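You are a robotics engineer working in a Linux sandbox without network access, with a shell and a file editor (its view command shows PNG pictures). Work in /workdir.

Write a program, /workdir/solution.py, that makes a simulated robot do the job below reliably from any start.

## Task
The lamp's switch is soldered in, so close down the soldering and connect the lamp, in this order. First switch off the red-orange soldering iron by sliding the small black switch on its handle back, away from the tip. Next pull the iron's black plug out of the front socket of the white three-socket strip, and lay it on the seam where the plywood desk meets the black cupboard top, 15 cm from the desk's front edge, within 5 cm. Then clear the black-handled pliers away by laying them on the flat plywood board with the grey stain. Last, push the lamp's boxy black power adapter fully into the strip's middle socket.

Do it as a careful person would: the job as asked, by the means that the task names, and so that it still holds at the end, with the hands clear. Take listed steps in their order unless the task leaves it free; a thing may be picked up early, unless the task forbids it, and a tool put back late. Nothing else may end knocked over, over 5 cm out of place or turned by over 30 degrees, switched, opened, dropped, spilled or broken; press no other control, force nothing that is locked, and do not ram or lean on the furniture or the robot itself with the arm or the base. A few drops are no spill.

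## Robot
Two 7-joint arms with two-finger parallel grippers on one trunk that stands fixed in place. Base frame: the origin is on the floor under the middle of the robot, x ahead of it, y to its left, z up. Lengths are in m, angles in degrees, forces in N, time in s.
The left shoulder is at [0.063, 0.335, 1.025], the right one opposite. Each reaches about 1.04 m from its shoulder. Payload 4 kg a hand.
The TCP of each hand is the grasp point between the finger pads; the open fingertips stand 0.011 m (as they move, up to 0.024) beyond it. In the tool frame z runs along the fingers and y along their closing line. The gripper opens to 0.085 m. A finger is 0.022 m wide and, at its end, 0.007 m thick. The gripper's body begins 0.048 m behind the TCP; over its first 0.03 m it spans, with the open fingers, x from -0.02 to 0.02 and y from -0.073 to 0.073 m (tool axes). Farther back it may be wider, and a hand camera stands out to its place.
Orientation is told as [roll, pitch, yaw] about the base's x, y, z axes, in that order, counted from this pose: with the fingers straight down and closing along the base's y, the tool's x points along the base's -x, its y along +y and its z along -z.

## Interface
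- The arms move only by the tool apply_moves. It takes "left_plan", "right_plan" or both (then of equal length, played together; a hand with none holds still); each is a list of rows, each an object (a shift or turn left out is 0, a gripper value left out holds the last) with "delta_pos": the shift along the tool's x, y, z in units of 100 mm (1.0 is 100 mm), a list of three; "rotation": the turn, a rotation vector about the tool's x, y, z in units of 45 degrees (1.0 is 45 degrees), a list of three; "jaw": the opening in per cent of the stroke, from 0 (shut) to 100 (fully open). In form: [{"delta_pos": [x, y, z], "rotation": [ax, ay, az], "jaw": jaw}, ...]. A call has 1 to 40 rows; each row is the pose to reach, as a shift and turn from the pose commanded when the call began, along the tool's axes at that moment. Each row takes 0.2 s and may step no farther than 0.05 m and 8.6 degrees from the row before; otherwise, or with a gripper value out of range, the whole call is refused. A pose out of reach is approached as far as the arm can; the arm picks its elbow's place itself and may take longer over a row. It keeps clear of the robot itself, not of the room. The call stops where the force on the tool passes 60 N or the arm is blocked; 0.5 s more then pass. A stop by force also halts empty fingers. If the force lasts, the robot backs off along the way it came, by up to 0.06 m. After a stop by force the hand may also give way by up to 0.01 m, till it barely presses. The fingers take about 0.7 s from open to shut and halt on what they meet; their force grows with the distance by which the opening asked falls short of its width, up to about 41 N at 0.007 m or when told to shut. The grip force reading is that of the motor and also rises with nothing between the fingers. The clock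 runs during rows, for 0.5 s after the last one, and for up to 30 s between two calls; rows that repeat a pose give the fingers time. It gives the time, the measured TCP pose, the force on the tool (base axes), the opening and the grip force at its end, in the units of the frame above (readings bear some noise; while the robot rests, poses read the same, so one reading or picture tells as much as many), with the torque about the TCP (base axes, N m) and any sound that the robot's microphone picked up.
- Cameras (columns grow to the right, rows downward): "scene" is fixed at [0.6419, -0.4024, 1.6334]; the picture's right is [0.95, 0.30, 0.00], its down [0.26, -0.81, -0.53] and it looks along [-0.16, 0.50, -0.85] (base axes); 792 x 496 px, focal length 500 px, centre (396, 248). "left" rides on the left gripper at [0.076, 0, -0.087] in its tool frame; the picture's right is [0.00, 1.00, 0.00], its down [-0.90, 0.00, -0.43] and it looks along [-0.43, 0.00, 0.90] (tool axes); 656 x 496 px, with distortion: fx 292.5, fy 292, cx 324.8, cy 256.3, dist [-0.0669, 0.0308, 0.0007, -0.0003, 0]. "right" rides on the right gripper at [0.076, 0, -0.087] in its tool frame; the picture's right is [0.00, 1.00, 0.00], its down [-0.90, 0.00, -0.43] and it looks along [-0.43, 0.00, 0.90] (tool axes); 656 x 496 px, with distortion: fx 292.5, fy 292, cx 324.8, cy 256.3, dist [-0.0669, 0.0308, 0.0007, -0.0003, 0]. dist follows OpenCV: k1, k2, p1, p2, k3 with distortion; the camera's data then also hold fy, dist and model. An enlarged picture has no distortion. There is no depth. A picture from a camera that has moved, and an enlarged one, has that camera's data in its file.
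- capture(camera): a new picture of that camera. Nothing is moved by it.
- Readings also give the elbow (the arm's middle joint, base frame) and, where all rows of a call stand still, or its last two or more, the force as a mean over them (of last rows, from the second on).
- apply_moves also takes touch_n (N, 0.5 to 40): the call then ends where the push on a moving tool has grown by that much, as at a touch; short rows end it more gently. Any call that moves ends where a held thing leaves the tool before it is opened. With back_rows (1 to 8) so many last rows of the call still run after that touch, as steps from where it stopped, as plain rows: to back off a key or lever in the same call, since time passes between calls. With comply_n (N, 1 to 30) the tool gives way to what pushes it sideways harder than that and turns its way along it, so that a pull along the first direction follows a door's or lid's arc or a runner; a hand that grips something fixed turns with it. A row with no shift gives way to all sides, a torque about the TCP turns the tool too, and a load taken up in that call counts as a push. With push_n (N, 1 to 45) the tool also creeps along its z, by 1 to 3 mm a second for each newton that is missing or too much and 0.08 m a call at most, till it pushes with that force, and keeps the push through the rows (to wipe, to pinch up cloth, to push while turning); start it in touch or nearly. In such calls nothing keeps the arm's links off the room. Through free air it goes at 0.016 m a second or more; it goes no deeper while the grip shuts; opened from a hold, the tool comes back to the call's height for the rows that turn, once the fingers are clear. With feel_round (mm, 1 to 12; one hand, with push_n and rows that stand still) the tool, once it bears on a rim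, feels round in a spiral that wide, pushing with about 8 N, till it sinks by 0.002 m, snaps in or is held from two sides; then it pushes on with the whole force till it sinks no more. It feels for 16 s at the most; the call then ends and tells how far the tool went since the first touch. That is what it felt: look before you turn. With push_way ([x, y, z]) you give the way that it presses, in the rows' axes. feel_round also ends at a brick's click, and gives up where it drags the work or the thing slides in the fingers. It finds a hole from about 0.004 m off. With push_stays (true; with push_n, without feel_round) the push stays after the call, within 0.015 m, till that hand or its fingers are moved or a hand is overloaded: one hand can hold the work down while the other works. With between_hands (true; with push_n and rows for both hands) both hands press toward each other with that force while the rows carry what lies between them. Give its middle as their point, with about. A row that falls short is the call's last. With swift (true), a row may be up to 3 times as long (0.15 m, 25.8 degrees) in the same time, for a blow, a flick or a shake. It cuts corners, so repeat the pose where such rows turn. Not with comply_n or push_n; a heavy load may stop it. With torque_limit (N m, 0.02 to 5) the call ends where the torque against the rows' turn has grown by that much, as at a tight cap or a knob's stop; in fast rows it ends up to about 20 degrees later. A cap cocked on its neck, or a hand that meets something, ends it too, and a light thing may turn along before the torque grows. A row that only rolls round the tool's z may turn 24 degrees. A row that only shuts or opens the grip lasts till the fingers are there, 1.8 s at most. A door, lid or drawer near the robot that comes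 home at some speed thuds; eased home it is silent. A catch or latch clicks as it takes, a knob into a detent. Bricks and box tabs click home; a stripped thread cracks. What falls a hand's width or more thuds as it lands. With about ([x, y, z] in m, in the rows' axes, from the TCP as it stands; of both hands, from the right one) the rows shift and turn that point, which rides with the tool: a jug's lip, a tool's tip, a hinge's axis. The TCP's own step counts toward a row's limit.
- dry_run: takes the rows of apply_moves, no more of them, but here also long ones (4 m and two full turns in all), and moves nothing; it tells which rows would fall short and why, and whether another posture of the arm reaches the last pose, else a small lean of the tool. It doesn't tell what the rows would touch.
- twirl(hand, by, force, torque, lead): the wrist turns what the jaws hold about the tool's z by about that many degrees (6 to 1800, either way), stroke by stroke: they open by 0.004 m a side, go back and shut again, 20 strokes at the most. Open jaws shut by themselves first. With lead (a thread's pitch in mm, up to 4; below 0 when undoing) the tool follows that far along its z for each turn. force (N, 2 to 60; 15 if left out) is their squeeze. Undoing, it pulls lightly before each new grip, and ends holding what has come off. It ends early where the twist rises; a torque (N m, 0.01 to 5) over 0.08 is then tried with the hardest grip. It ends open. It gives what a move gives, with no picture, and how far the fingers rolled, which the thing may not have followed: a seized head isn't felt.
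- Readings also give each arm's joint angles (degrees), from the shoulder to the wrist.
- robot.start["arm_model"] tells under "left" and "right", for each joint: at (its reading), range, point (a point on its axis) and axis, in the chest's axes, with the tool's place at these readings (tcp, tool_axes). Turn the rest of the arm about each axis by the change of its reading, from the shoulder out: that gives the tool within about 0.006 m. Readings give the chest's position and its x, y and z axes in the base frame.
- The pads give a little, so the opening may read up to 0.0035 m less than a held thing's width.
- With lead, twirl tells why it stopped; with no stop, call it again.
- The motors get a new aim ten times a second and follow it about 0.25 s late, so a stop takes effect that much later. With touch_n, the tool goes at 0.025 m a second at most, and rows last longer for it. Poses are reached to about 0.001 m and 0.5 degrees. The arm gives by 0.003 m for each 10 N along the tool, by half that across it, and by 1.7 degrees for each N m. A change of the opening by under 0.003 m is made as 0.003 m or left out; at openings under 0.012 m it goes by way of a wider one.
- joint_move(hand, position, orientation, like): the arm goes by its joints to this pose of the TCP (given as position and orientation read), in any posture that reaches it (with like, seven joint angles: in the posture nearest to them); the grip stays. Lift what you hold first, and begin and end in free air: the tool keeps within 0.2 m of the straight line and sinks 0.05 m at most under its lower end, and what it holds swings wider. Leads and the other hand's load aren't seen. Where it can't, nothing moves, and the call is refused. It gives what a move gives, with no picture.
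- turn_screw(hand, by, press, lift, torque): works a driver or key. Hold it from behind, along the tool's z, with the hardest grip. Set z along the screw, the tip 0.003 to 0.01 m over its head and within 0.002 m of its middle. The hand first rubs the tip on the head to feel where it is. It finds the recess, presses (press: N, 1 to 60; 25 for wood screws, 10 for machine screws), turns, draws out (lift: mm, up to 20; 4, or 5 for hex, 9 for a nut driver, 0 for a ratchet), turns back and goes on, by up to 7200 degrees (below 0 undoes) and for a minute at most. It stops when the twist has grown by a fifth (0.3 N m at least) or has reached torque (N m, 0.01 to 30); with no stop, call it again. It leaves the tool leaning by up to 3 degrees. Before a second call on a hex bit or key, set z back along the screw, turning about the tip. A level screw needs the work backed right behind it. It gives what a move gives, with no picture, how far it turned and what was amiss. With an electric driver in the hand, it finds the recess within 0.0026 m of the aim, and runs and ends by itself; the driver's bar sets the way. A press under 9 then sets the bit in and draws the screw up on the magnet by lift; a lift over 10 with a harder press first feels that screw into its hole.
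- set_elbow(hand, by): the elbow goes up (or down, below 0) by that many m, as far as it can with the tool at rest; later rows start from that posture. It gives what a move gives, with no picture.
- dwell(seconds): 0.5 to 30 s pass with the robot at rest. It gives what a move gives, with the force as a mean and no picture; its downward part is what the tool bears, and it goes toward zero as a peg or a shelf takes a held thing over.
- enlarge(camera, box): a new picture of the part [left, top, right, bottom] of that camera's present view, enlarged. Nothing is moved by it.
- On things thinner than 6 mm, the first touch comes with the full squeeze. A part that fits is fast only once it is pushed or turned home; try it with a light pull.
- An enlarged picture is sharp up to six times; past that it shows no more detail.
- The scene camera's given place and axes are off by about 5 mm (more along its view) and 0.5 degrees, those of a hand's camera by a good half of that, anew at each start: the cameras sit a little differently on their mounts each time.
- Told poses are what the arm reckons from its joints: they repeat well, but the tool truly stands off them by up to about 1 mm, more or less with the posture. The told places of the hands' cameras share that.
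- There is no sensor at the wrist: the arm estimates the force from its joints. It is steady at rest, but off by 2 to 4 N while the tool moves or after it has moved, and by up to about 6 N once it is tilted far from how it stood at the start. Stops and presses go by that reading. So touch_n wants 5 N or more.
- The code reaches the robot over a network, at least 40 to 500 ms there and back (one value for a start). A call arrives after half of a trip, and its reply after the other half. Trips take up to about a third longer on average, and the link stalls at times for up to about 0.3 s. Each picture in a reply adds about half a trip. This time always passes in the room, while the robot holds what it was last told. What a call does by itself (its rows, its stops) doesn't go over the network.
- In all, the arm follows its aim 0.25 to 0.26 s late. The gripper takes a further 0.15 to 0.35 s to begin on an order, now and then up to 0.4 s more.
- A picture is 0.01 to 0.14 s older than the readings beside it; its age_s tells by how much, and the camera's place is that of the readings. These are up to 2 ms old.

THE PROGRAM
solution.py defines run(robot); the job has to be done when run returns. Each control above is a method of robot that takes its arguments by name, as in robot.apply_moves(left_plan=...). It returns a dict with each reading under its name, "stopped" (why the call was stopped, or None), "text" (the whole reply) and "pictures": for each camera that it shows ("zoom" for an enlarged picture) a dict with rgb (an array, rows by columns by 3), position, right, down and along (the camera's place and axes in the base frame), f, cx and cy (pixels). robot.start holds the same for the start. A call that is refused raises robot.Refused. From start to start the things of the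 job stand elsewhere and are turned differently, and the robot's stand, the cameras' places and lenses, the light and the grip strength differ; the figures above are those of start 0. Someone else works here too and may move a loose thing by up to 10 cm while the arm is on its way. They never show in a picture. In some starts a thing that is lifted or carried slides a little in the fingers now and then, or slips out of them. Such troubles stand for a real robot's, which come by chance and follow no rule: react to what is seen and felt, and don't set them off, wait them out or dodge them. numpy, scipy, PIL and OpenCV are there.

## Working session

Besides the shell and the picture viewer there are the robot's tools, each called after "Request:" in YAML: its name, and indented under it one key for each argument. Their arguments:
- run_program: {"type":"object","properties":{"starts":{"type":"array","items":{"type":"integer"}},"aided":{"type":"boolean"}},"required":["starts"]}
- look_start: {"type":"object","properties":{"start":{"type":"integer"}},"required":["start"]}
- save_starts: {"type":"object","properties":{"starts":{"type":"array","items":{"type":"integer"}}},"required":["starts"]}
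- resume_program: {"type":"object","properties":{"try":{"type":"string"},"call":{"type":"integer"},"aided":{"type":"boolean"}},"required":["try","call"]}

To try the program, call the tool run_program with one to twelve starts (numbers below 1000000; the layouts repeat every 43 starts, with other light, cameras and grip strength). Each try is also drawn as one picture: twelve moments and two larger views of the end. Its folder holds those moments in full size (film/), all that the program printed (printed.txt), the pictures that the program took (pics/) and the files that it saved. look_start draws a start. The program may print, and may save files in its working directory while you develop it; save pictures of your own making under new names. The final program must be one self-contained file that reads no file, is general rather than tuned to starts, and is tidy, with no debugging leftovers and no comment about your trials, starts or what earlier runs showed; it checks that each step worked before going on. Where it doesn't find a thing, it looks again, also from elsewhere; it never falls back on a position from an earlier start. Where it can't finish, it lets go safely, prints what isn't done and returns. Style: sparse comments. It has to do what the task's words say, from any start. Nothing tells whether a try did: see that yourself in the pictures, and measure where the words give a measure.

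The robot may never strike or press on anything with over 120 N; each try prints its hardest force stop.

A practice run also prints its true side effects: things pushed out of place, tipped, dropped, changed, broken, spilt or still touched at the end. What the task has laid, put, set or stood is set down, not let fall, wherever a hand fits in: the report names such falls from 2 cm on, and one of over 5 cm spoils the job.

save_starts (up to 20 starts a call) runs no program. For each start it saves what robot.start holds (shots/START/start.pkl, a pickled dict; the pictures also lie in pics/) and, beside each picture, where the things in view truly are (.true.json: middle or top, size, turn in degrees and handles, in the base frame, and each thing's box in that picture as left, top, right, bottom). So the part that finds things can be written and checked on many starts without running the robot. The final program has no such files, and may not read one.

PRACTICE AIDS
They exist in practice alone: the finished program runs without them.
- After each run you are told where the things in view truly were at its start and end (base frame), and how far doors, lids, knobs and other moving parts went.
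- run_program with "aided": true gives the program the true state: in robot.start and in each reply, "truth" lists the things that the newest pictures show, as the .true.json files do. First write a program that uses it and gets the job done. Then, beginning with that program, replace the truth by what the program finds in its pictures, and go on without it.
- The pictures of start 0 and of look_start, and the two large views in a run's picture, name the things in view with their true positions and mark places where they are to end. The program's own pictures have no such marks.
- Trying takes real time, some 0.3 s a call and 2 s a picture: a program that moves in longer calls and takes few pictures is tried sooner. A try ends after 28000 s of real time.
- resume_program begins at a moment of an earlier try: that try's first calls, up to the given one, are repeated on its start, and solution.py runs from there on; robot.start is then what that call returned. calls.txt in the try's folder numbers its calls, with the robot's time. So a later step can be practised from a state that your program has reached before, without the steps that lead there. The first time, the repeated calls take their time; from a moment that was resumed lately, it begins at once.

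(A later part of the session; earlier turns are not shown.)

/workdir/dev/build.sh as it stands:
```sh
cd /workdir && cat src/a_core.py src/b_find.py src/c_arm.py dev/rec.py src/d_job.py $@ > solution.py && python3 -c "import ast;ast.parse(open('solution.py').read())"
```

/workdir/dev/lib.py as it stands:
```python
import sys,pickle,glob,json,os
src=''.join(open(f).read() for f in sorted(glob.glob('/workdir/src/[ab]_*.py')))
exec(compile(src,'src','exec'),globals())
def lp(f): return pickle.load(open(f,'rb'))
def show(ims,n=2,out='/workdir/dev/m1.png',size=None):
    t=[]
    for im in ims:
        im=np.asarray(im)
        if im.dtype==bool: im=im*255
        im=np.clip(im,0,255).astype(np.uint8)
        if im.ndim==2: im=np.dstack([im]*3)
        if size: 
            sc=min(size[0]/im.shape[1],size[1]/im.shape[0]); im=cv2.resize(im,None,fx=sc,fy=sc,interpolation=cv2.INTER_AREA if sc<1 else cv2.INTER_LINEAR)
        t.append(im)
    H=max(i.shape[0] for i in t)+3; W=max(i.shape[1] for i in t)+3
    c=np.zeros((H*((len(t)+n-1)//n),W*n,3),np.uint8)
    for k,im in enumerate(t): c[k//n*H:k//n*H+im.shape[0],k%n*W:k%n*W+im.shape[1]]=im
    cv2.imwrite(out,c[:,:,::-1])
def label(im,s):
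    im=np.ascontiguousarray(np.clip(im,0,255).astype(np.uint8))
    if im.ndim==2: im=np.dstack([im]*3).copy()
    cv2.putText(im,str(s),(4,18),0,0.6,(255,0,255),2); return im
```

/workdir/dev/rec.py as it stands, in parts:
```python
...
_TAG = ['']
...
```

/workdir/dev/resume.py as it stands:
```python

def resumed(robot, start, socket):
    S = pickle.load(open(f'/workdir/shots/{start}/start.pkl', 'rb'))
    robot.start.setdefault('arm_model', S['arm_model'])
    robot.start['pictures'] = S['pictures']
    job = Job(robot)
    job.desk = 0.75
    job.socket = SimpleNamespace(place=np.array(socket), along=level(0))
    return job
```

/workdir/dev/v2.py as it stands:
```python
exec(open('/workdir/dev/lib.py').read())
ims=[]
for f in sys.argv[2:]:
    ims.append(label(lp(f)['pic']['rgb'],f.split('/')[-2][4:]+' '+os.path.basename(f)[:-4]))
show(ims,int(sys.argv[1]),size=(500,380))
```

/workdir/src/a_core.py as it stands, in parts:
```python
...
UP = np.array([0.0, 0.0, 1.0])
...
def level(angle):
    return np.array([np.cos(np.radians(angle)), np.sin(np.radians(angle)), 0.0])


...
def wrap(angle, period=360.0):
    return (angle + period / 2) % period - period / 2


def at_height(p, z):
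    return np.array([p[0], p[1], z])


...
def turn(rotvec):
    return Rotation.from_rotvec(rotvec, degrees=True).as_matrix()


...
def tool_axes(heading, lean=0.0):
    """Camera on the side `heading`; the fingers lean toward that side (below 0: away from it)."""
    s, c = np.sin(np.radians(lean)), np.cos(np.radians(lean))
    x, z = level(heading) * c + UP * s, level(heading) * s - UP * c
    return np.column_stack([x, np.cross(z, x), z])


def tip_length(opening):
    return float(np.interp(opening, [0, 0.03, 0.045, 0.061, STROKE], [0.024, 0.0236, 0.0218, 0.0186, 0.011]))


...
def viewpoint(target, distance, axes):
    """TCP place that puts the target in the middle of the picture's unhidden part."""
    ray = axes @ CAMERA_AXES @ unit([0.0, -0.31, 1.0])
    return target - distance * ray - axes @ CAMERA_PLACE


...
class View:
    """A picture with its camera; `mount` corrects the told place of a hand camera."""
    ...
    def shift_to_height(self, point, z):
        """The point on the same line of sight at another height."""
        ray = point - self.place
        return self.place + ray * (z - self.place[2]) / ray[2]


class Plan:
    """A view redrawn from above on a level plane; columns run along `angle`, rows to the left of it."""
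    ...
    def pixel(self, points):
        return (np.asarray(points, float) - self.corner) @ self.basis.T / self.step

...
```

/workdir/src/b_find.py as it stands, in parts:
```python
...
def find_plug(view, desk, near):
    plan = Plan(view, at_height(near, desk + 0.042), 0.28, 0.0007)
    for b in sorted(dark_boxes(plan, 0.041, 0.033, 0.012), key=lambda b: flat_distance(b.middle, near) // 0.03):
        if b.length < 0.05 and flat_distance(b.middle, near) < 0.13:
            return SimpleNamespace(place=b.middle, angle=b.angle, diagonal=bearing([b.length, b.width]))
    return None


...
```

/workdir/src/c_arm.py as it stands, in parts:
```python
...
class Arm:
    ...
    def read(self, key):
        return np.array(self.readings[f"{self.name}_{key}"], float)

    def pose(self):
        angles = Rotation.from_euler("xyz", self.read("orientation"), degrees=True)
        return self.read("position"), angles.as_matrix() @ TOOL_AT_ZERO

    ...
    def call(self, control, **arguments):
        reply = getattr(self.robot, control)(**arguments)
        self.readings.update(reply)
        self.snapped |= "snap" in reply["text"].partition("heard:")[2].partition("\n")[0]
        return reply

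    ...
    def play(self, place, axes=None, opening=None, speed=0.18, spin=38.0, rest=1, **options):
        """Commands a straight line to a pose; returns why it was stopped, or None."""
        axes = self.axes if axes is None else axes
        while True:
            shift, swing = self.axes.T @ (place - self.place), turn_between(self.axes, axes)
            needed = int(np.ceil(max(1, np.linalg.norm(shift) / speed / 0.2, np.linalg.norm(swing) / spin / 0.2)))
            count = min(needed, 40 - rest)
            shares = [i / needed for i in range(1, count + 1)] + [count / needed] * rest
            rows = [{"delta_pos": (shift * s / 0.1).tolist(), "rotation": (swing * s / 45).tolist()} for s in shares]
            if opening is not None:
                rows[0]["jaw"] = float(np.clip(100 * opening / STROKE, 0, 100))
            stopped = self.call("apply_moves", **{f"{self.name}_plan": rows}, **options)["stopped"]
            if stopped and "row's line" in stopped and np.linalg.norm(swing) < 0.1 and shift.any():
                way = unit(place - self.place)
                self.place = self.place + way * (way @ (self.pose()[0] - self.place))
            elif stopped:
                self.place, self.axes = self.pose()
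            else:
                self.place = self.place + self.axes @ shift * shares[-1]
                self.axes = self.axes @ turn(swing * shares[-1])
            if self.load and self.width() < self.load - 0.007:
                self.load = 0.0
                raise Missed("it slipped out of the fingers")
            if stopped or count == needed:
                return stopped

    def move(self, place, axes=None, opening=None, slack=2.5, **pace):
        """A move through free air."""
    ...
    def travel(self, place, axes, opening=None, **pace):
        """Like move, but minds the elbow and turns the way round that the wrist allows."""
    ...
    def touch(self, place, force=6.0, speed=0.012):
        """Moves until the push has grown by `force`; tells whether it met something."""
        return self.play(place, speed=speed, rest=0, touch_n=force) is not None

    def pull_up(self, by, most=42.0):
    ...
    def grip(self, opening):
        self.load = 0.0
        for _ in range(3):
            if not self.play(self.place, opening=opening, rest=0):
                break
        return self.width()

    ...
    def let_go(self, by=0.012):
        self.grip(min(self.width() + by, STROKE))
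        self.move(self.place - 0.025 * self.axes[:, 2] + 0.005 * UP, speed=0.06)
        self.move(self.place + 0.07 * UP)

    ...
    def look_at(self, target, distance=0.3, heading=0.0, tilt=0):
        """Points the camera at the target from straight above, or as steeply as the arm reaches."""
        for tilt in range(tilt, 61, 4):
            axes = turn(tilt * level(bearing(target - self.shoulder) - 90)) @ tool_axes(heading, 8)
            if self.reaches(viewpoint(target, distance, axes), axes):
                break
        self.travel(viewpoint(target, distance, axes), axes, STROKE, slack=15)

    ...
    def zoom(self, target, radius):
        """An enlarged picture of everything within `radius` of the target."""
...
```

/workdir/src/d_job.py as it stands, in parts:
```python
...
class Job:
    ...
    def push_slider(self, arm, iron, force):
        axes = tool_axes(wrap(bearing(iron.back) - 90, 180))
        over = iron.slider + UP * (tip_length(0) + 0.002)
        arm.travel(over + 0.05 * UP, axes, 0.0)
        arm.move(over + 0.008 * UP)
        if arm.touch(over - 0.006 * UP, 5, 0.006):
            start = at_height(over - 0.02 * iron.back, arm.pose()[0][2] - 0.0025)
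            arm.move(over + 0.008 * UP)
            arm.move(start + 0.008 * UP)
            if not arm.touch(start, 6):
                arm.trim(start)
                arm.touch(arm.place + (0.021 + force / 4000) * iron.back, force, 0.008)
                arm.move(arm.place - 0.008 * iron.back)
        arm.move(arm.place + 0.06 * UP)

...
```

```bash
cd /workdir && python3 - <<'EOF'
p='src/c_arm.py'; s=open(p).read()
s=s.replace("""                self.place = self.place + way * (way @ (self.pose()[0] - self.place))
""","""                self.place = self.place + way * max(way @ (self.pose()[0] - self.place), 0.0)
""")
s=s.replace('''        """Moves until the push has grown by `force`; tells whether it met something."""
        return self.play(place, speed=speed, rest=0, touch_n=force) is not None
''','''        """Moves until it meets something, and tells whether it did. The force reading jumps, so a stop must repeat."""
        last = None
        for _ in range(4):
            if not self.play(place, speed=speed, rest=0, touch_n=force):
                return False
            if last is not None and np.linalg.norm(self.pose()[0] - last) < 0.002:
                break
            last = self.pose()[0]
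        return True
''')
open(p,'w').write(s)
p='src/d_job.py'; s=open(p).read()
s=s.replace("arm.touch(arm.place + (0.021 + force / 4000) * iron.back, force, 0.008)","arm.play(arm.place + (0.021 + force / 4000) * iron.back, speed=0.008, rest=0, touch_n=force)")
open(p,'w').write(s)
EOF
cat > dev/ex10.py <<'EOF'
def truth(job, name='soldering iron plug'):
    r = job.left.call('capture', camera='scene')
    for o in r['truth']:
        if o['name'] == name: return o
    r = job.left.call('capture', camera='left')
    return next(o for o in r['truth'] if o['name'] == name)
def run(robot):
    job = resumed(robot, 0, [0.745, 0.36, 0.78]); arm = job.left
    p0, a0 = arm.pose(); goal = np.array([0.594, 0.288, p0[2]]); _TAG[0] = 'drop'
    for f in FRACS:
        arm.move(p0 + f * (goal - p0), a0, speed=0.08)
        arm.grip(0.05); arm.move(arm.place + 0.1 * UP)
        t = np.array([0.59, 0.3, 0.785])
        arm.look_at(t, 0.26); r = arm.call('enlarge', camera='left', box=[100, 0, 556, 340])
        o = next(o for o in r['truth'] if o['name'] == 'soldering iron plug')
        print(f, o['centre'], o['yaw'], o['tilt'], o['foot_top_z'])
        c = np.array(o['centre'])
        arm.look_at(c, 0.22); arm.zoom(c, 0.07)
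        for tilt in (35, -30):
            axes = turn(tilt * level(-90)) @ tool_axes(0, 8)
            arm.travel(viewpoint(c, 0.22, axes), axes, slack=15); arm.zoom(c, 0.07)
        for roll in ((0,) if o['tilt'] < 30 else (30, -30)):
            cord = 90 + wrap(o['yaw'], 180)
            axes = turn(-roll * level(cord)) @ tool_axes(cord)
            place = c + 0.003 * UP + 0.006 * axes[:, 2] - tip_length(0.036) * axes[:, 2]
            arm.travel(place - 0.05 * axes[:, 2], axes, 0.058)
            arm.touch(place, 7, 0.02)
            w = arm.grip(0.0); print('  roll', roll, 'w', w)
            if w > 0.033: break
            arm.let_go()
        else:
            return
        arm.move(at_height(arm.place, arm.place[2] + 0.05), speed=0.05)
        arm.move(at_height(arm.place, p0[2] + 0.01), a0, speed=0.05)
        r = arm.call('capture', camera='left'); o = next(o for o in r['truth'] if o['name'] == 'soldering iron plug')
        print('  held', o['centre'], o['yaw'], o['tilt'])
        p0[2] = goal[2] = arm.place[2] + 0.816 - o['centre'][2]
        arm.move(p0, a0, speed=0.08)
EOF
(echo "FRACS=(1.0,0.85,0.7,0.55,0.35,1.0,0.0)"; cat dev/ex10.py) > /tmp/e.py; sh dev/build.sh dev/resume.py /tmp/e.py
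```

```text
(no output)
```

Request:
resume_program:
  try: "025_start102"
  call: 84
  aided: true

```text
start 102: the program crashed; ended at 261 s after 70 calls; force stops 0; side effects: soldering iron plug tipped; picture: runs/026_start102/film.png
truly, at the start (base frame, m): soldering iron switch middle [0.468, 0.046, 0.784], slid to 0.007 (shut 0.0, open 0.007); soldering iron plug middle [0.655, 0.36, 0.783], turned 180.0 degrees; flat-nose pliers middle [0.573, -0.199, 0.756], turned -90.0 degrees; plywood offcut middle [0.73, 0.12, 0.759], turned -90.0 degrees; lamp power adapter middle [0.516, 0.325, 0.77], turned -58.0 degrees; socket middle [0.745, 0.36, 0.776], turned 180.0 degrees; wired switch rocker middle [0.442, -0.129, 0.765], turned to -8.0 degrees (shut -8.0, open 8.0); wired rocker switch middle [0.448, -0.122, 0.759], turned -36.0 degrees; soldering iron middle [0.47, 0.061, 0.766], turned -96.0 degrees; soldering iron cord middle [0.576, 0.486, 0.757]; lamp return wire middle [0.483, -0.089, 0.754]; switch wire middle [0.485, -0.094, 0.755]; threaded heat-shrink sleeve middle [0.509, -0.09, 0.757], turned -147.0 degrees; supply return wire middle [0.431, -0.107, 0.737]; threaded heat-shrink sleeve middle [0.505, -0.086, 0.753], turned -164.0 degrees; lamp lead fork middle [0.527, -0.071, 0.756], turned -131.0 degrees
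truly, at the end (base frame, m): soldering iron switch middle [0.469, 0.053, 0.784], slid to -0.0 (shut 0.0, open 0.007); soldering iron plug middle [0.583, 0.313, 0.771], turned 170.0 degrees; flat-nose pliers middle [0.573, -0.199, 0.756], turned -90.0 degrees; plywood offcut middle [0.73, 0.12, 0.759], turned -90.0 degrees; lamp power adapter middle [0.519, 0.329, 0.77], turned -56.0 degrees; socket middle [0.745, 0.36, 0.776], turned 180.0 degrees; soldering iron cord middle [0.569, 0.465, 0.757]; solder wire middle [0.56, 0.066, 0.751]; soldering iron middle [0.47, 0.061, 0.766], turned -96.0 degrees; solder spool middle [0.574, 0.007, 0.763], turned -20.0 degrees; supply lead middle [0.446, 0.11, 0.615]; heat gun middle [0.85, 0.132, 0.772], turned -90.0 degrees; heat gun switch middle [0.85, 0.135, 0.797], slid to 0.0 (shut 0.0, open 0.009); pliers handle middle [0.568, -0.26, 0.755], turned to 41.0 degrees (shut 0.0, open 44.0); wooden stick middle [0.51, -0.39, 0.752], turned -76.0 degrees; spare switch rocker middle [0.597, -0.404, 0.762], turned to -8.0 degrees (shut -8.0, open 8.0)
truly, parts that move: soldering iron switch slides from 0 (shut) to 7 (open) mm: 7 at the start, -0 to 7 on the way, -0 at the end; wired switch rocker turns from -8 (shut) to 8 (open) degrees: -8 at the start, -8 to -8 on the way, -8 at the end; pliers handle turns from 0 (shut) to 44 (open) degrees: 41 at the start, 41 to 41 on the way, 41 at the end; spare switch rocker turns from -8 (shut) to 8 (open) degrees: -8 at the start, -8 to -8 on the way, -8 at the end; heat gun switch slides from 0 (shut) to 9 (open) mm: 0 at the start, 0 to 0 on the way, 0 at the end; pine drawer slides from 0 (shut) to 360 (open) mm: 0 at the start, 0 to 0 on the way, 0 at the end
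1.0 [0.58, 0.289, 0.771] 168.0 4 [0.749, 0.793]
  roll 0 w 0.0358
  held [0.58, 0.288, 0.824] -179.0 4
0.85 [0.579, 0.285, 0.769] 169.0 61 [0.743, 0.796]
  roll 30 w 0.0
  roll -30 w 0.0419
  held [0.587, 0.283, 0.826] 30.0 91
0.7 [0.583, 0.313, 0.771] 170.0 55 [0.744, 0.797]
Traceback (most recent call last):
  File "solution.py", line 1049, in run
    arm.travel(place - 0.05 * axes[:, 2], axes, 0.058)
    ~~~~~~~~~~^^^^^^^^^^^^^^^^^^^^^^^^^^^^^^^^^^^^^^^^
  File "solution.py", line 541, in travel
    self.move(place, axes, opening, **pace)
    ~~~~~~~~~^^^^^^^^^^^^^^^^^^^^^^^^^^^^^^
  File "solution.py", line 527, in move
    raise Missed(f"the {self.name} hand didn't get to its place")
<run_path>.Missed: the left hand didn't get to its place
```

```bash
cd /workdir && python3 dev/v2.py 4 runs/026_start102/v*z.pkl; tail -42 runs/026_start102/log.txt | cut -c1-220
```

```text
    PIC v005_drop_leftz [('on plug', [0.579, 0.285, 0.769], 169.0, 61), (' pliers', [0.573, -0.199, 0.756], -90.0, 0), (' offcut', [0.73, 0.12, 0.759], -90.0, 0), ('adapter', [0.516, 0.325, 0.77], -58.0, 90), ('ng iron',
    apply_moves left [0.5164, 0.2849, 0.8922] [0.1, 8.0, -179.8] F [-0.5, -0.8, 0.2] w 0.0851 j [35, 29, 42, 107, -28, 46, 20] el [0.23, 0.21, 1.39] 
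    PIC v006_drop_leftz [('on plug', [0.579, 0.285, 0.769], 169.0, 61), (' pliers', [0.573, -0.199, 0.756], -90.0, 0), (' offcut', [0.73, 0.12, 0.759], -90.0, 0), ('adapter', [0.516, 0.325, 0.77], -58.0, 90), ('ng iron',
    apply_moves left [0.4683, 0.2846, 0.846] [0.0, 36.5, -179.9] F [-0.3, -0.7, 1.9] w 0.0851 j [-8, 28, -26, 145, -35, -33, 26] el [0.25, 0.37, 1.4] 
    apply_moves left [0.4684, 0.2846, 0.846] [0.0, 36.5, -179.9] F [-0.2, -0.7, 2.0] w 0.0851 j [-8, 28, -26, 145, -35, -33, 26] el [0.25, 0.37, 1.4] 
    PIC v007_drop_leftz [('on plug', [0.579, 0.285, 0.769], 169.0, 61), (' pliers', [0.573, -0.199, 0.756], -90.0, 0), (' offcut', [0.73, 0.12, 0.759], -90.0, 0), ('adapter', [0.516, 0.325, 0.77], -58.0, 90), ('ng iron',
    apply_moves left [0.4875, 0.2847, 1.0109] [0.0, 36.5, -179.9] F [0.2, -0.3, -0.4] w 0.0851 j [-4, 0, -14, 127, -161, -19, 153] el [0.06, 0.33, 1.45] 
    joint_move left [0.5005, 0.3001, 1.0999] [0.1, 12.0, 179.9] F [-0.7, -0.8, -0.1] w 0.0851 j [-130, -17, -114, 87, -19, 75, 17] el [0.13, 0.22, 1.43] 
    apply_moves left [0.4996, 0.3001, 1.1005] [0.1, 12.0, 179.9] F [-0.9, -0.9, 0.1] w 0.0851 j [-130, -17, -114, 87, -19, 75, 17] el [0.13, 0.22, 1.42] 
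    apply_moves left [0.5861, 0.2856, 0.9062] [-0.2, -22.2, -179.8] F [-0.8, -0.9, -1.9] w 0.0851 j [-162, -60, -132, 50, -34, 105, 17] el [0.4, 0.2, 1.23] 
    PIC v008_drop_leftz [('on plug', [0.579, 0.285, 0.769], 169.0, 61), (' pliers', [0.573, -0.199, 0.756], -90.0, 0), (' offcut', [0.73, 0.12, 0.759], -90.0, 0), ('adapter', [0.516, 0.325, 0.77], -58.0, 90), ('ng iron',
    apply_moves left [0.545, 0.2921, 0.8303] [30.0, 0.2, -100.8] F [-0.2, -0.6, 1.3] w 0.0582 j [-142, -42, -123, 126, -102, 41, 14] el [0.28, 0.14, 1.33] 
    apply_moves left [0.5521, 0.2904, 0.8218] [29.9, 0.2, -100.9] F [-0.5, -1.0, 2.2] w 0.0582 j [-143, -44, -123, 125, -103, 42, 14] el [0.29, 0.14, 1.32] stopped in row 5 (left hand): TOUCH; the commanded pose now lies
    apply_moves left [0.552, 0.2905, 0.8217] [29.9, 0.2, -100.9] F [-0.4, -0.6, 3.2] w 0.0582 j [-143, -45, -123, 125, -103, 42, 14] el [0.29, 0.14, 1.32] stopped in row 3 (left hand): TOUCH; the commanded pose now lies 
    apply_moves left [0.5509, 0.2908, 0.821] [30.0, 0.0, -100.9] F [0.2, 0.2, 0.9] w 0.0 j [-143, -45, -123, 125, -103, 42, 14] el [0.29, 0.14, 1.32] 
    apply_moves left [0.5509, 0.2908, 0.8211] [30.0, 0.0, -100.9] F [0.2, 0.2, 0.9] w 0.0122 j [-143, -45, -123, 125, -103, 42, 14] el [0.29, 0.14, 1.32] 
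    apply_moves left [0.5387, 0.2937, 0.847] [30.0, 0.0, -100.9] F [-0.6, -0.8, -0.4] w 0.0122 j [-141, -40, -121, 126, -97, 40, 11] el [0.26, 0.15, 1.35] 
    apply_moves left [0.5389, 0.2929, 0.9177] [30.0, 0.0, -100.9] F [-2.0, -1.5, -1.2] w 0.0122 j [-135, -30, -115, 121, -75, 38, -9] el [0.2, 0.17, 1.39] 
    apply_moves left [0.6114, 0.2795, 0.8291] [-30.1, 0.1, -100.8] F [-1.1, -1.0, -2.5] w 0.0582 j [-165, -76, -124, 28, -43, 116, -69] el [0.45, 0.21, 1.12] 
    apply_moves left [0.5868, 0.2836, 0.7855] [-30.1, 0.1, -100.9] F [0.0, 1.0, -2.1] w 0.0582 j [-160, -77, -123, 42, -43, 106, -63] el [0.44, 0.18, 1.12] 
    apply_moves left [0.5868, 0.2838, 0.7858] [-30.1, 0.2, -100.8] F [0.0, 1.0, -1.9] w 0.0419 j [-160, -77, -123, 42, -43, 106, -63] el [0.44, 0.18, 1.12] 
    apply_moves left [0.587, 0.2841, 0.8361] [-30.1, 0.1, -100.8] F [-1.0, -0.4, -3.4] w 0.0419 j [-161, -73, -123, 41, -40, 111, -64] el [0.44, 0.18, 1.15] 
    apply_moves left [0.5871, 0.2836, 0.8448] [-0.1, 0.1, -89.3] F [0.6, -0.3, -2.5] w 0.0419 j [-145, -57, -115, 84, -52, 73, -55] el [0.34, 0.11, 1.25] 
    PIC v009_drop_left [('on plug', [0.587, 0.283, 0.826], 30.0, 91), (' pliers', [0.573, -0.199, 0.756], -90.0, 0), (' offcut', [0.73, 0.12, 0.759], -90.0, 0), ('adapter', [0.522, 0.328, 0.77], -58.0, 90), ('ng iron', [
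    apply_moves left [0.6542, 0.3613, 0.8352] [-0.1, 0.1, -89.3] F [-1.8, 0.4, -1.5] w 0.0419 j [-159, -62, -118, 68, -53, 78, -54] el [0.4, 0.18, 1.22] 
    apply_moves left [0.6117, 0.3108, 0.8357] [-0.1, 0.1, -89.3] F [-0.5, -0.1, -1.3] w 0.0419 j [-150, -59, -117, 79, -52, 74, -55] el [0.37, 0.14, 1.24] 
    apply_moves left [0.6118, 0.3109, 0.8358] [-0.1, 0.1, -89.3] F [-0.5, -0.1, -0.8] w 0.0509 j [-150, -59, -117, 79, -52, 74, -55] el [0.37, 0.14, 1.24] 
    apply_moves left [0.612, 0.3107, 0.9355] [0.0, 0.1, -89.3] F [-0.3, -0.5, -2.4] w 0.0509 j [-150, -52, -113, 72, -46, 84, -59] el [0.34, 0.15, 1.28] 
    set_elbow left [0.6119, 0.3106, 0.9351] [-0.1, 0.1, -89.3] F [-0.8, -0.8, -0.7] w 0.0506 j [-158, -44, -134, 72, -31, 76, -69] el [0.33, 0.2, 1.32] 
    apply_moves left [0.5281, 0.2998, 0.9478] [0.1, 8.1, -179.9] F [-0.8, 0.5, 0.0] w 0.0851 j [-152, -26, -141, 98, -21, 55, 18] el [0.22, 0.23, 1.4] 
    PIC v010_drop_leftz [('on plug', [0.583, 0.313, 0.771], 170.0, 55), (' pliers', [0.573, -0.199, 0.756], -90.0, 0), (' offcut', [0.73, 0.12, 0.759], -90.0, 0), ('adapter', [0.519, 0.329, 0.77], -56.0, 90), ('ng iron',
    apply_moves left [0.5203, 0.3134, 0.8937] [0.1, 8.1, -179.8] F [0.3, -0.9, 0.5] w 0.0851 j [-153, -30, -139, 105, -28, 47, 27] el [0.24, 0.22, 1.39] 
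    PIC v011_drop_leftz [('on plug', [0.583, 0.313, 0.771], 170.0, 55), (' pliers', [0.573, -0.199, 0.756], -90.0, 0), (' offcut', [0.73, 0.12, 0.759], -90.0, 0), ('adapter', [0.519, 0.329, 0.77], -56.0, 90), ('ng iron',
    apply_moves left [0.4718, 0.3135, 0.845] [-0.3, 37.3, 179.9] F [-0.1, 0.4, 0.5] w 0.0851 j [-127, -66, -86, 145, -111, 76, 101] el [0.28, 0.01, 1.19] 
    apply_moves left [0.4722, 0.3132, 0.8452] [-0.2, 37.2, 179.9] F [-0.1, 0.3, 0.5] w 0.0851 j [-127, -66, -86, 145, -111, 76, 101] el [0.28, 0.01, 1.19] 
    PIC v012_drop_leftz [('on plug', [0.583, 0.313, 0.771], 170.0, 55), (' pliers', [0.573, -0.199, 0.756], -90.0, 0), (' offcut', [0.73, 0.12, 0.759], -90.0, 0), ('adapter', [0.519, 0.329, 0.77], -56.0, 90), ('ng iron',
    set_elbow left [0.472, 0.3135, 0.8457] [-0.2, 37.2, 179.9] F [-1.3, -0.2, 0.4] w 0.0851 j [-132, -45, -108, 145, -121, 52, 116] el [0.25, 0.09, 1.32] 
    apply_moves left [0.6083, 0.3143, 0.9044] [-0.1, -27.8, -179.9] F [-1.1, -0.4, -3.4] w 0.0851 j [-171, -68, -134, 30, -35, 118, 13] el [0.44, 0.25, 1.18] 
    apply_moves left [0.6083, 0.3133, 0.9045] [0.0, -27.7, -180.0] F [-1.0, -0.4, -3.3] w 0.0851 j [-171, -68, -134, 30, -35, 118, 14] el [0.44, 0.25, 1.18] 
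    PIC v013_drop_leftz [('on plug', [0.583, 0.313, 0.771], 170.0, 55), (' pliers', [0.573, -0.199, 0.756], -90.0, 0), (' offcut', [0.73, 0.12, 0.759], -90.0, 0), ('adapter', [0.519, 0.329, 0.77], -56.0, 90), ('ng iron',
    apply_moves left [0.5599, 0.319, 0.832] [24.0, -0.9, -99.9] F [-0.4, -0.1, 0.8] w 0.0582 j [-147, -44, -122, 117, -84, 44, -2] el [0.3, 0.16, 1.33] 
    apply_moves left [0.5598, 0.3192, 0.8318] [23.9, -0.9, -100.0] F [-0.4, -0.1, 0.8] w 0.0582 j [-147, -44, -122, 117, -84, 44, -2] el [0.3, 0.16, 1.33] 
```

View /workdir/dev/m1.png

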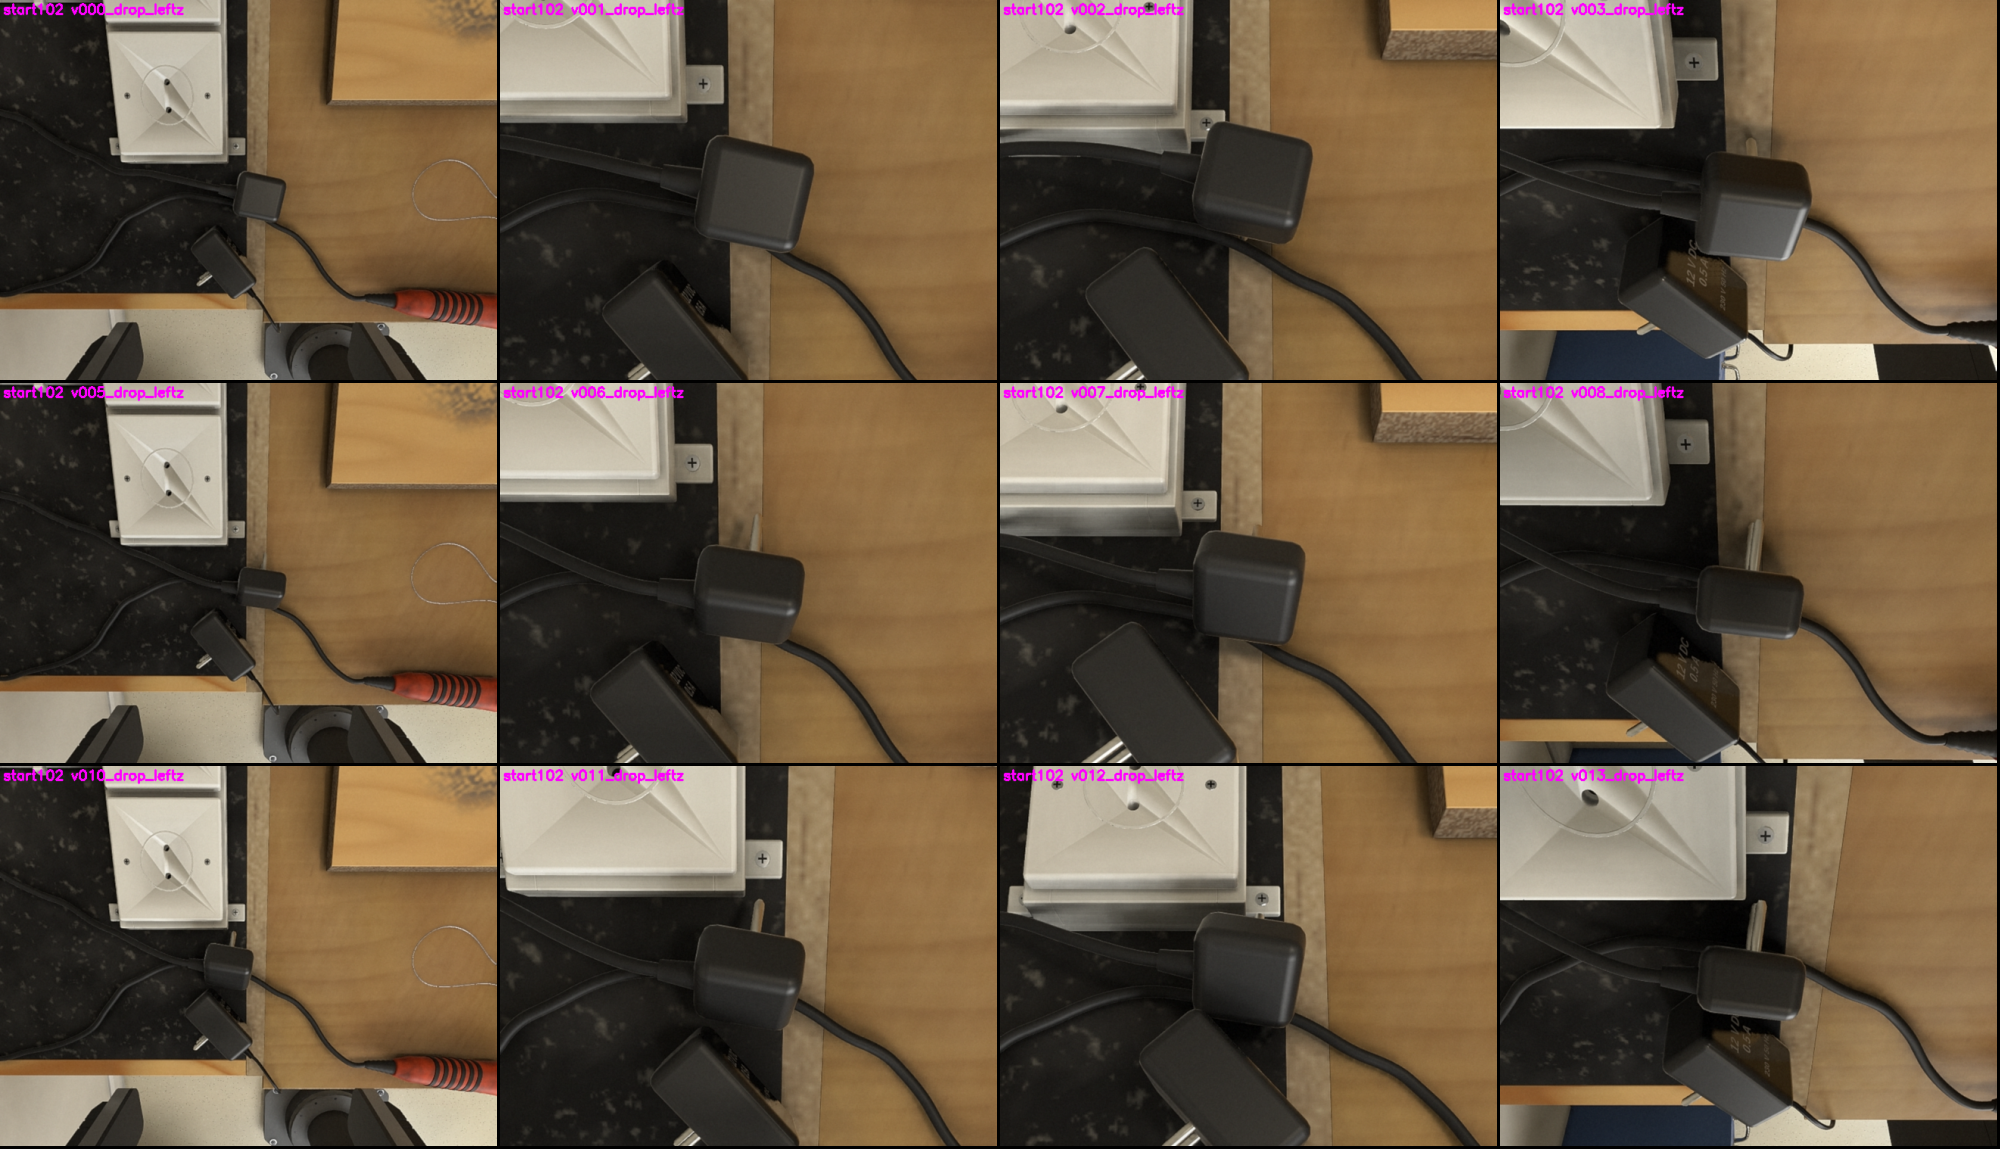

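```bash
cd /workdir && cat > dev/t3.py <<'EOF'
exec(open('/workdir/dev/lib.py').read())
import re,ast
def cases():
    out=[]
    for d in sorted(glob.glob('runs/019_start12')+glob.glob('runs/02[3-9]*')+glob.glob('runs/0[3-9]*')):
        if not os.path.exists(d+'/log.txt'): continue
        for l in open(d+'/log.txt'):
            m=re.match(r'\s+PIC (v\d+_(unplug|drop)_leftz) (.*)',l)
            if m:
                t=[o for o in ast.literal_eval(m[3]) if o[0]=='on plug']
                out.append((f'{d}/{m[1]}.pkl',t[0][1:] if t else None))
    return out
if __name__=='__main__':
    ims=[]
    for f,t in cases():
        if not(t and t[2]>3 or 'start110' in f): continue
        D=lp(f); v=View(D['pic'],D['mount'])
        near=np.array(t[0]) if t else np.array([0.53,0.3,0.77])
        if v.axes[2,2]>-0.85: continue
        p=find_plug(v,0.75,near)
        plan=Plan(v,at_height(near,0.78),0.16,0.0005)
        im=np.clip(plan.rgb*2.2,0,255).astype(np.uint8).copy()
        if p: cv2.circle(im,tuple(plan.pixel(v.shift_to_height(p.place,0.78)).astype(int)),5,(0,255,0),-1)
        ims.append(label(im,f[5:8]+f.split('/')[-1][:4]+' '+str(t[2] if t else '')))
    show(ims,6)
EOF
python3 dev/t3.py
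```

```text
(no output)
```

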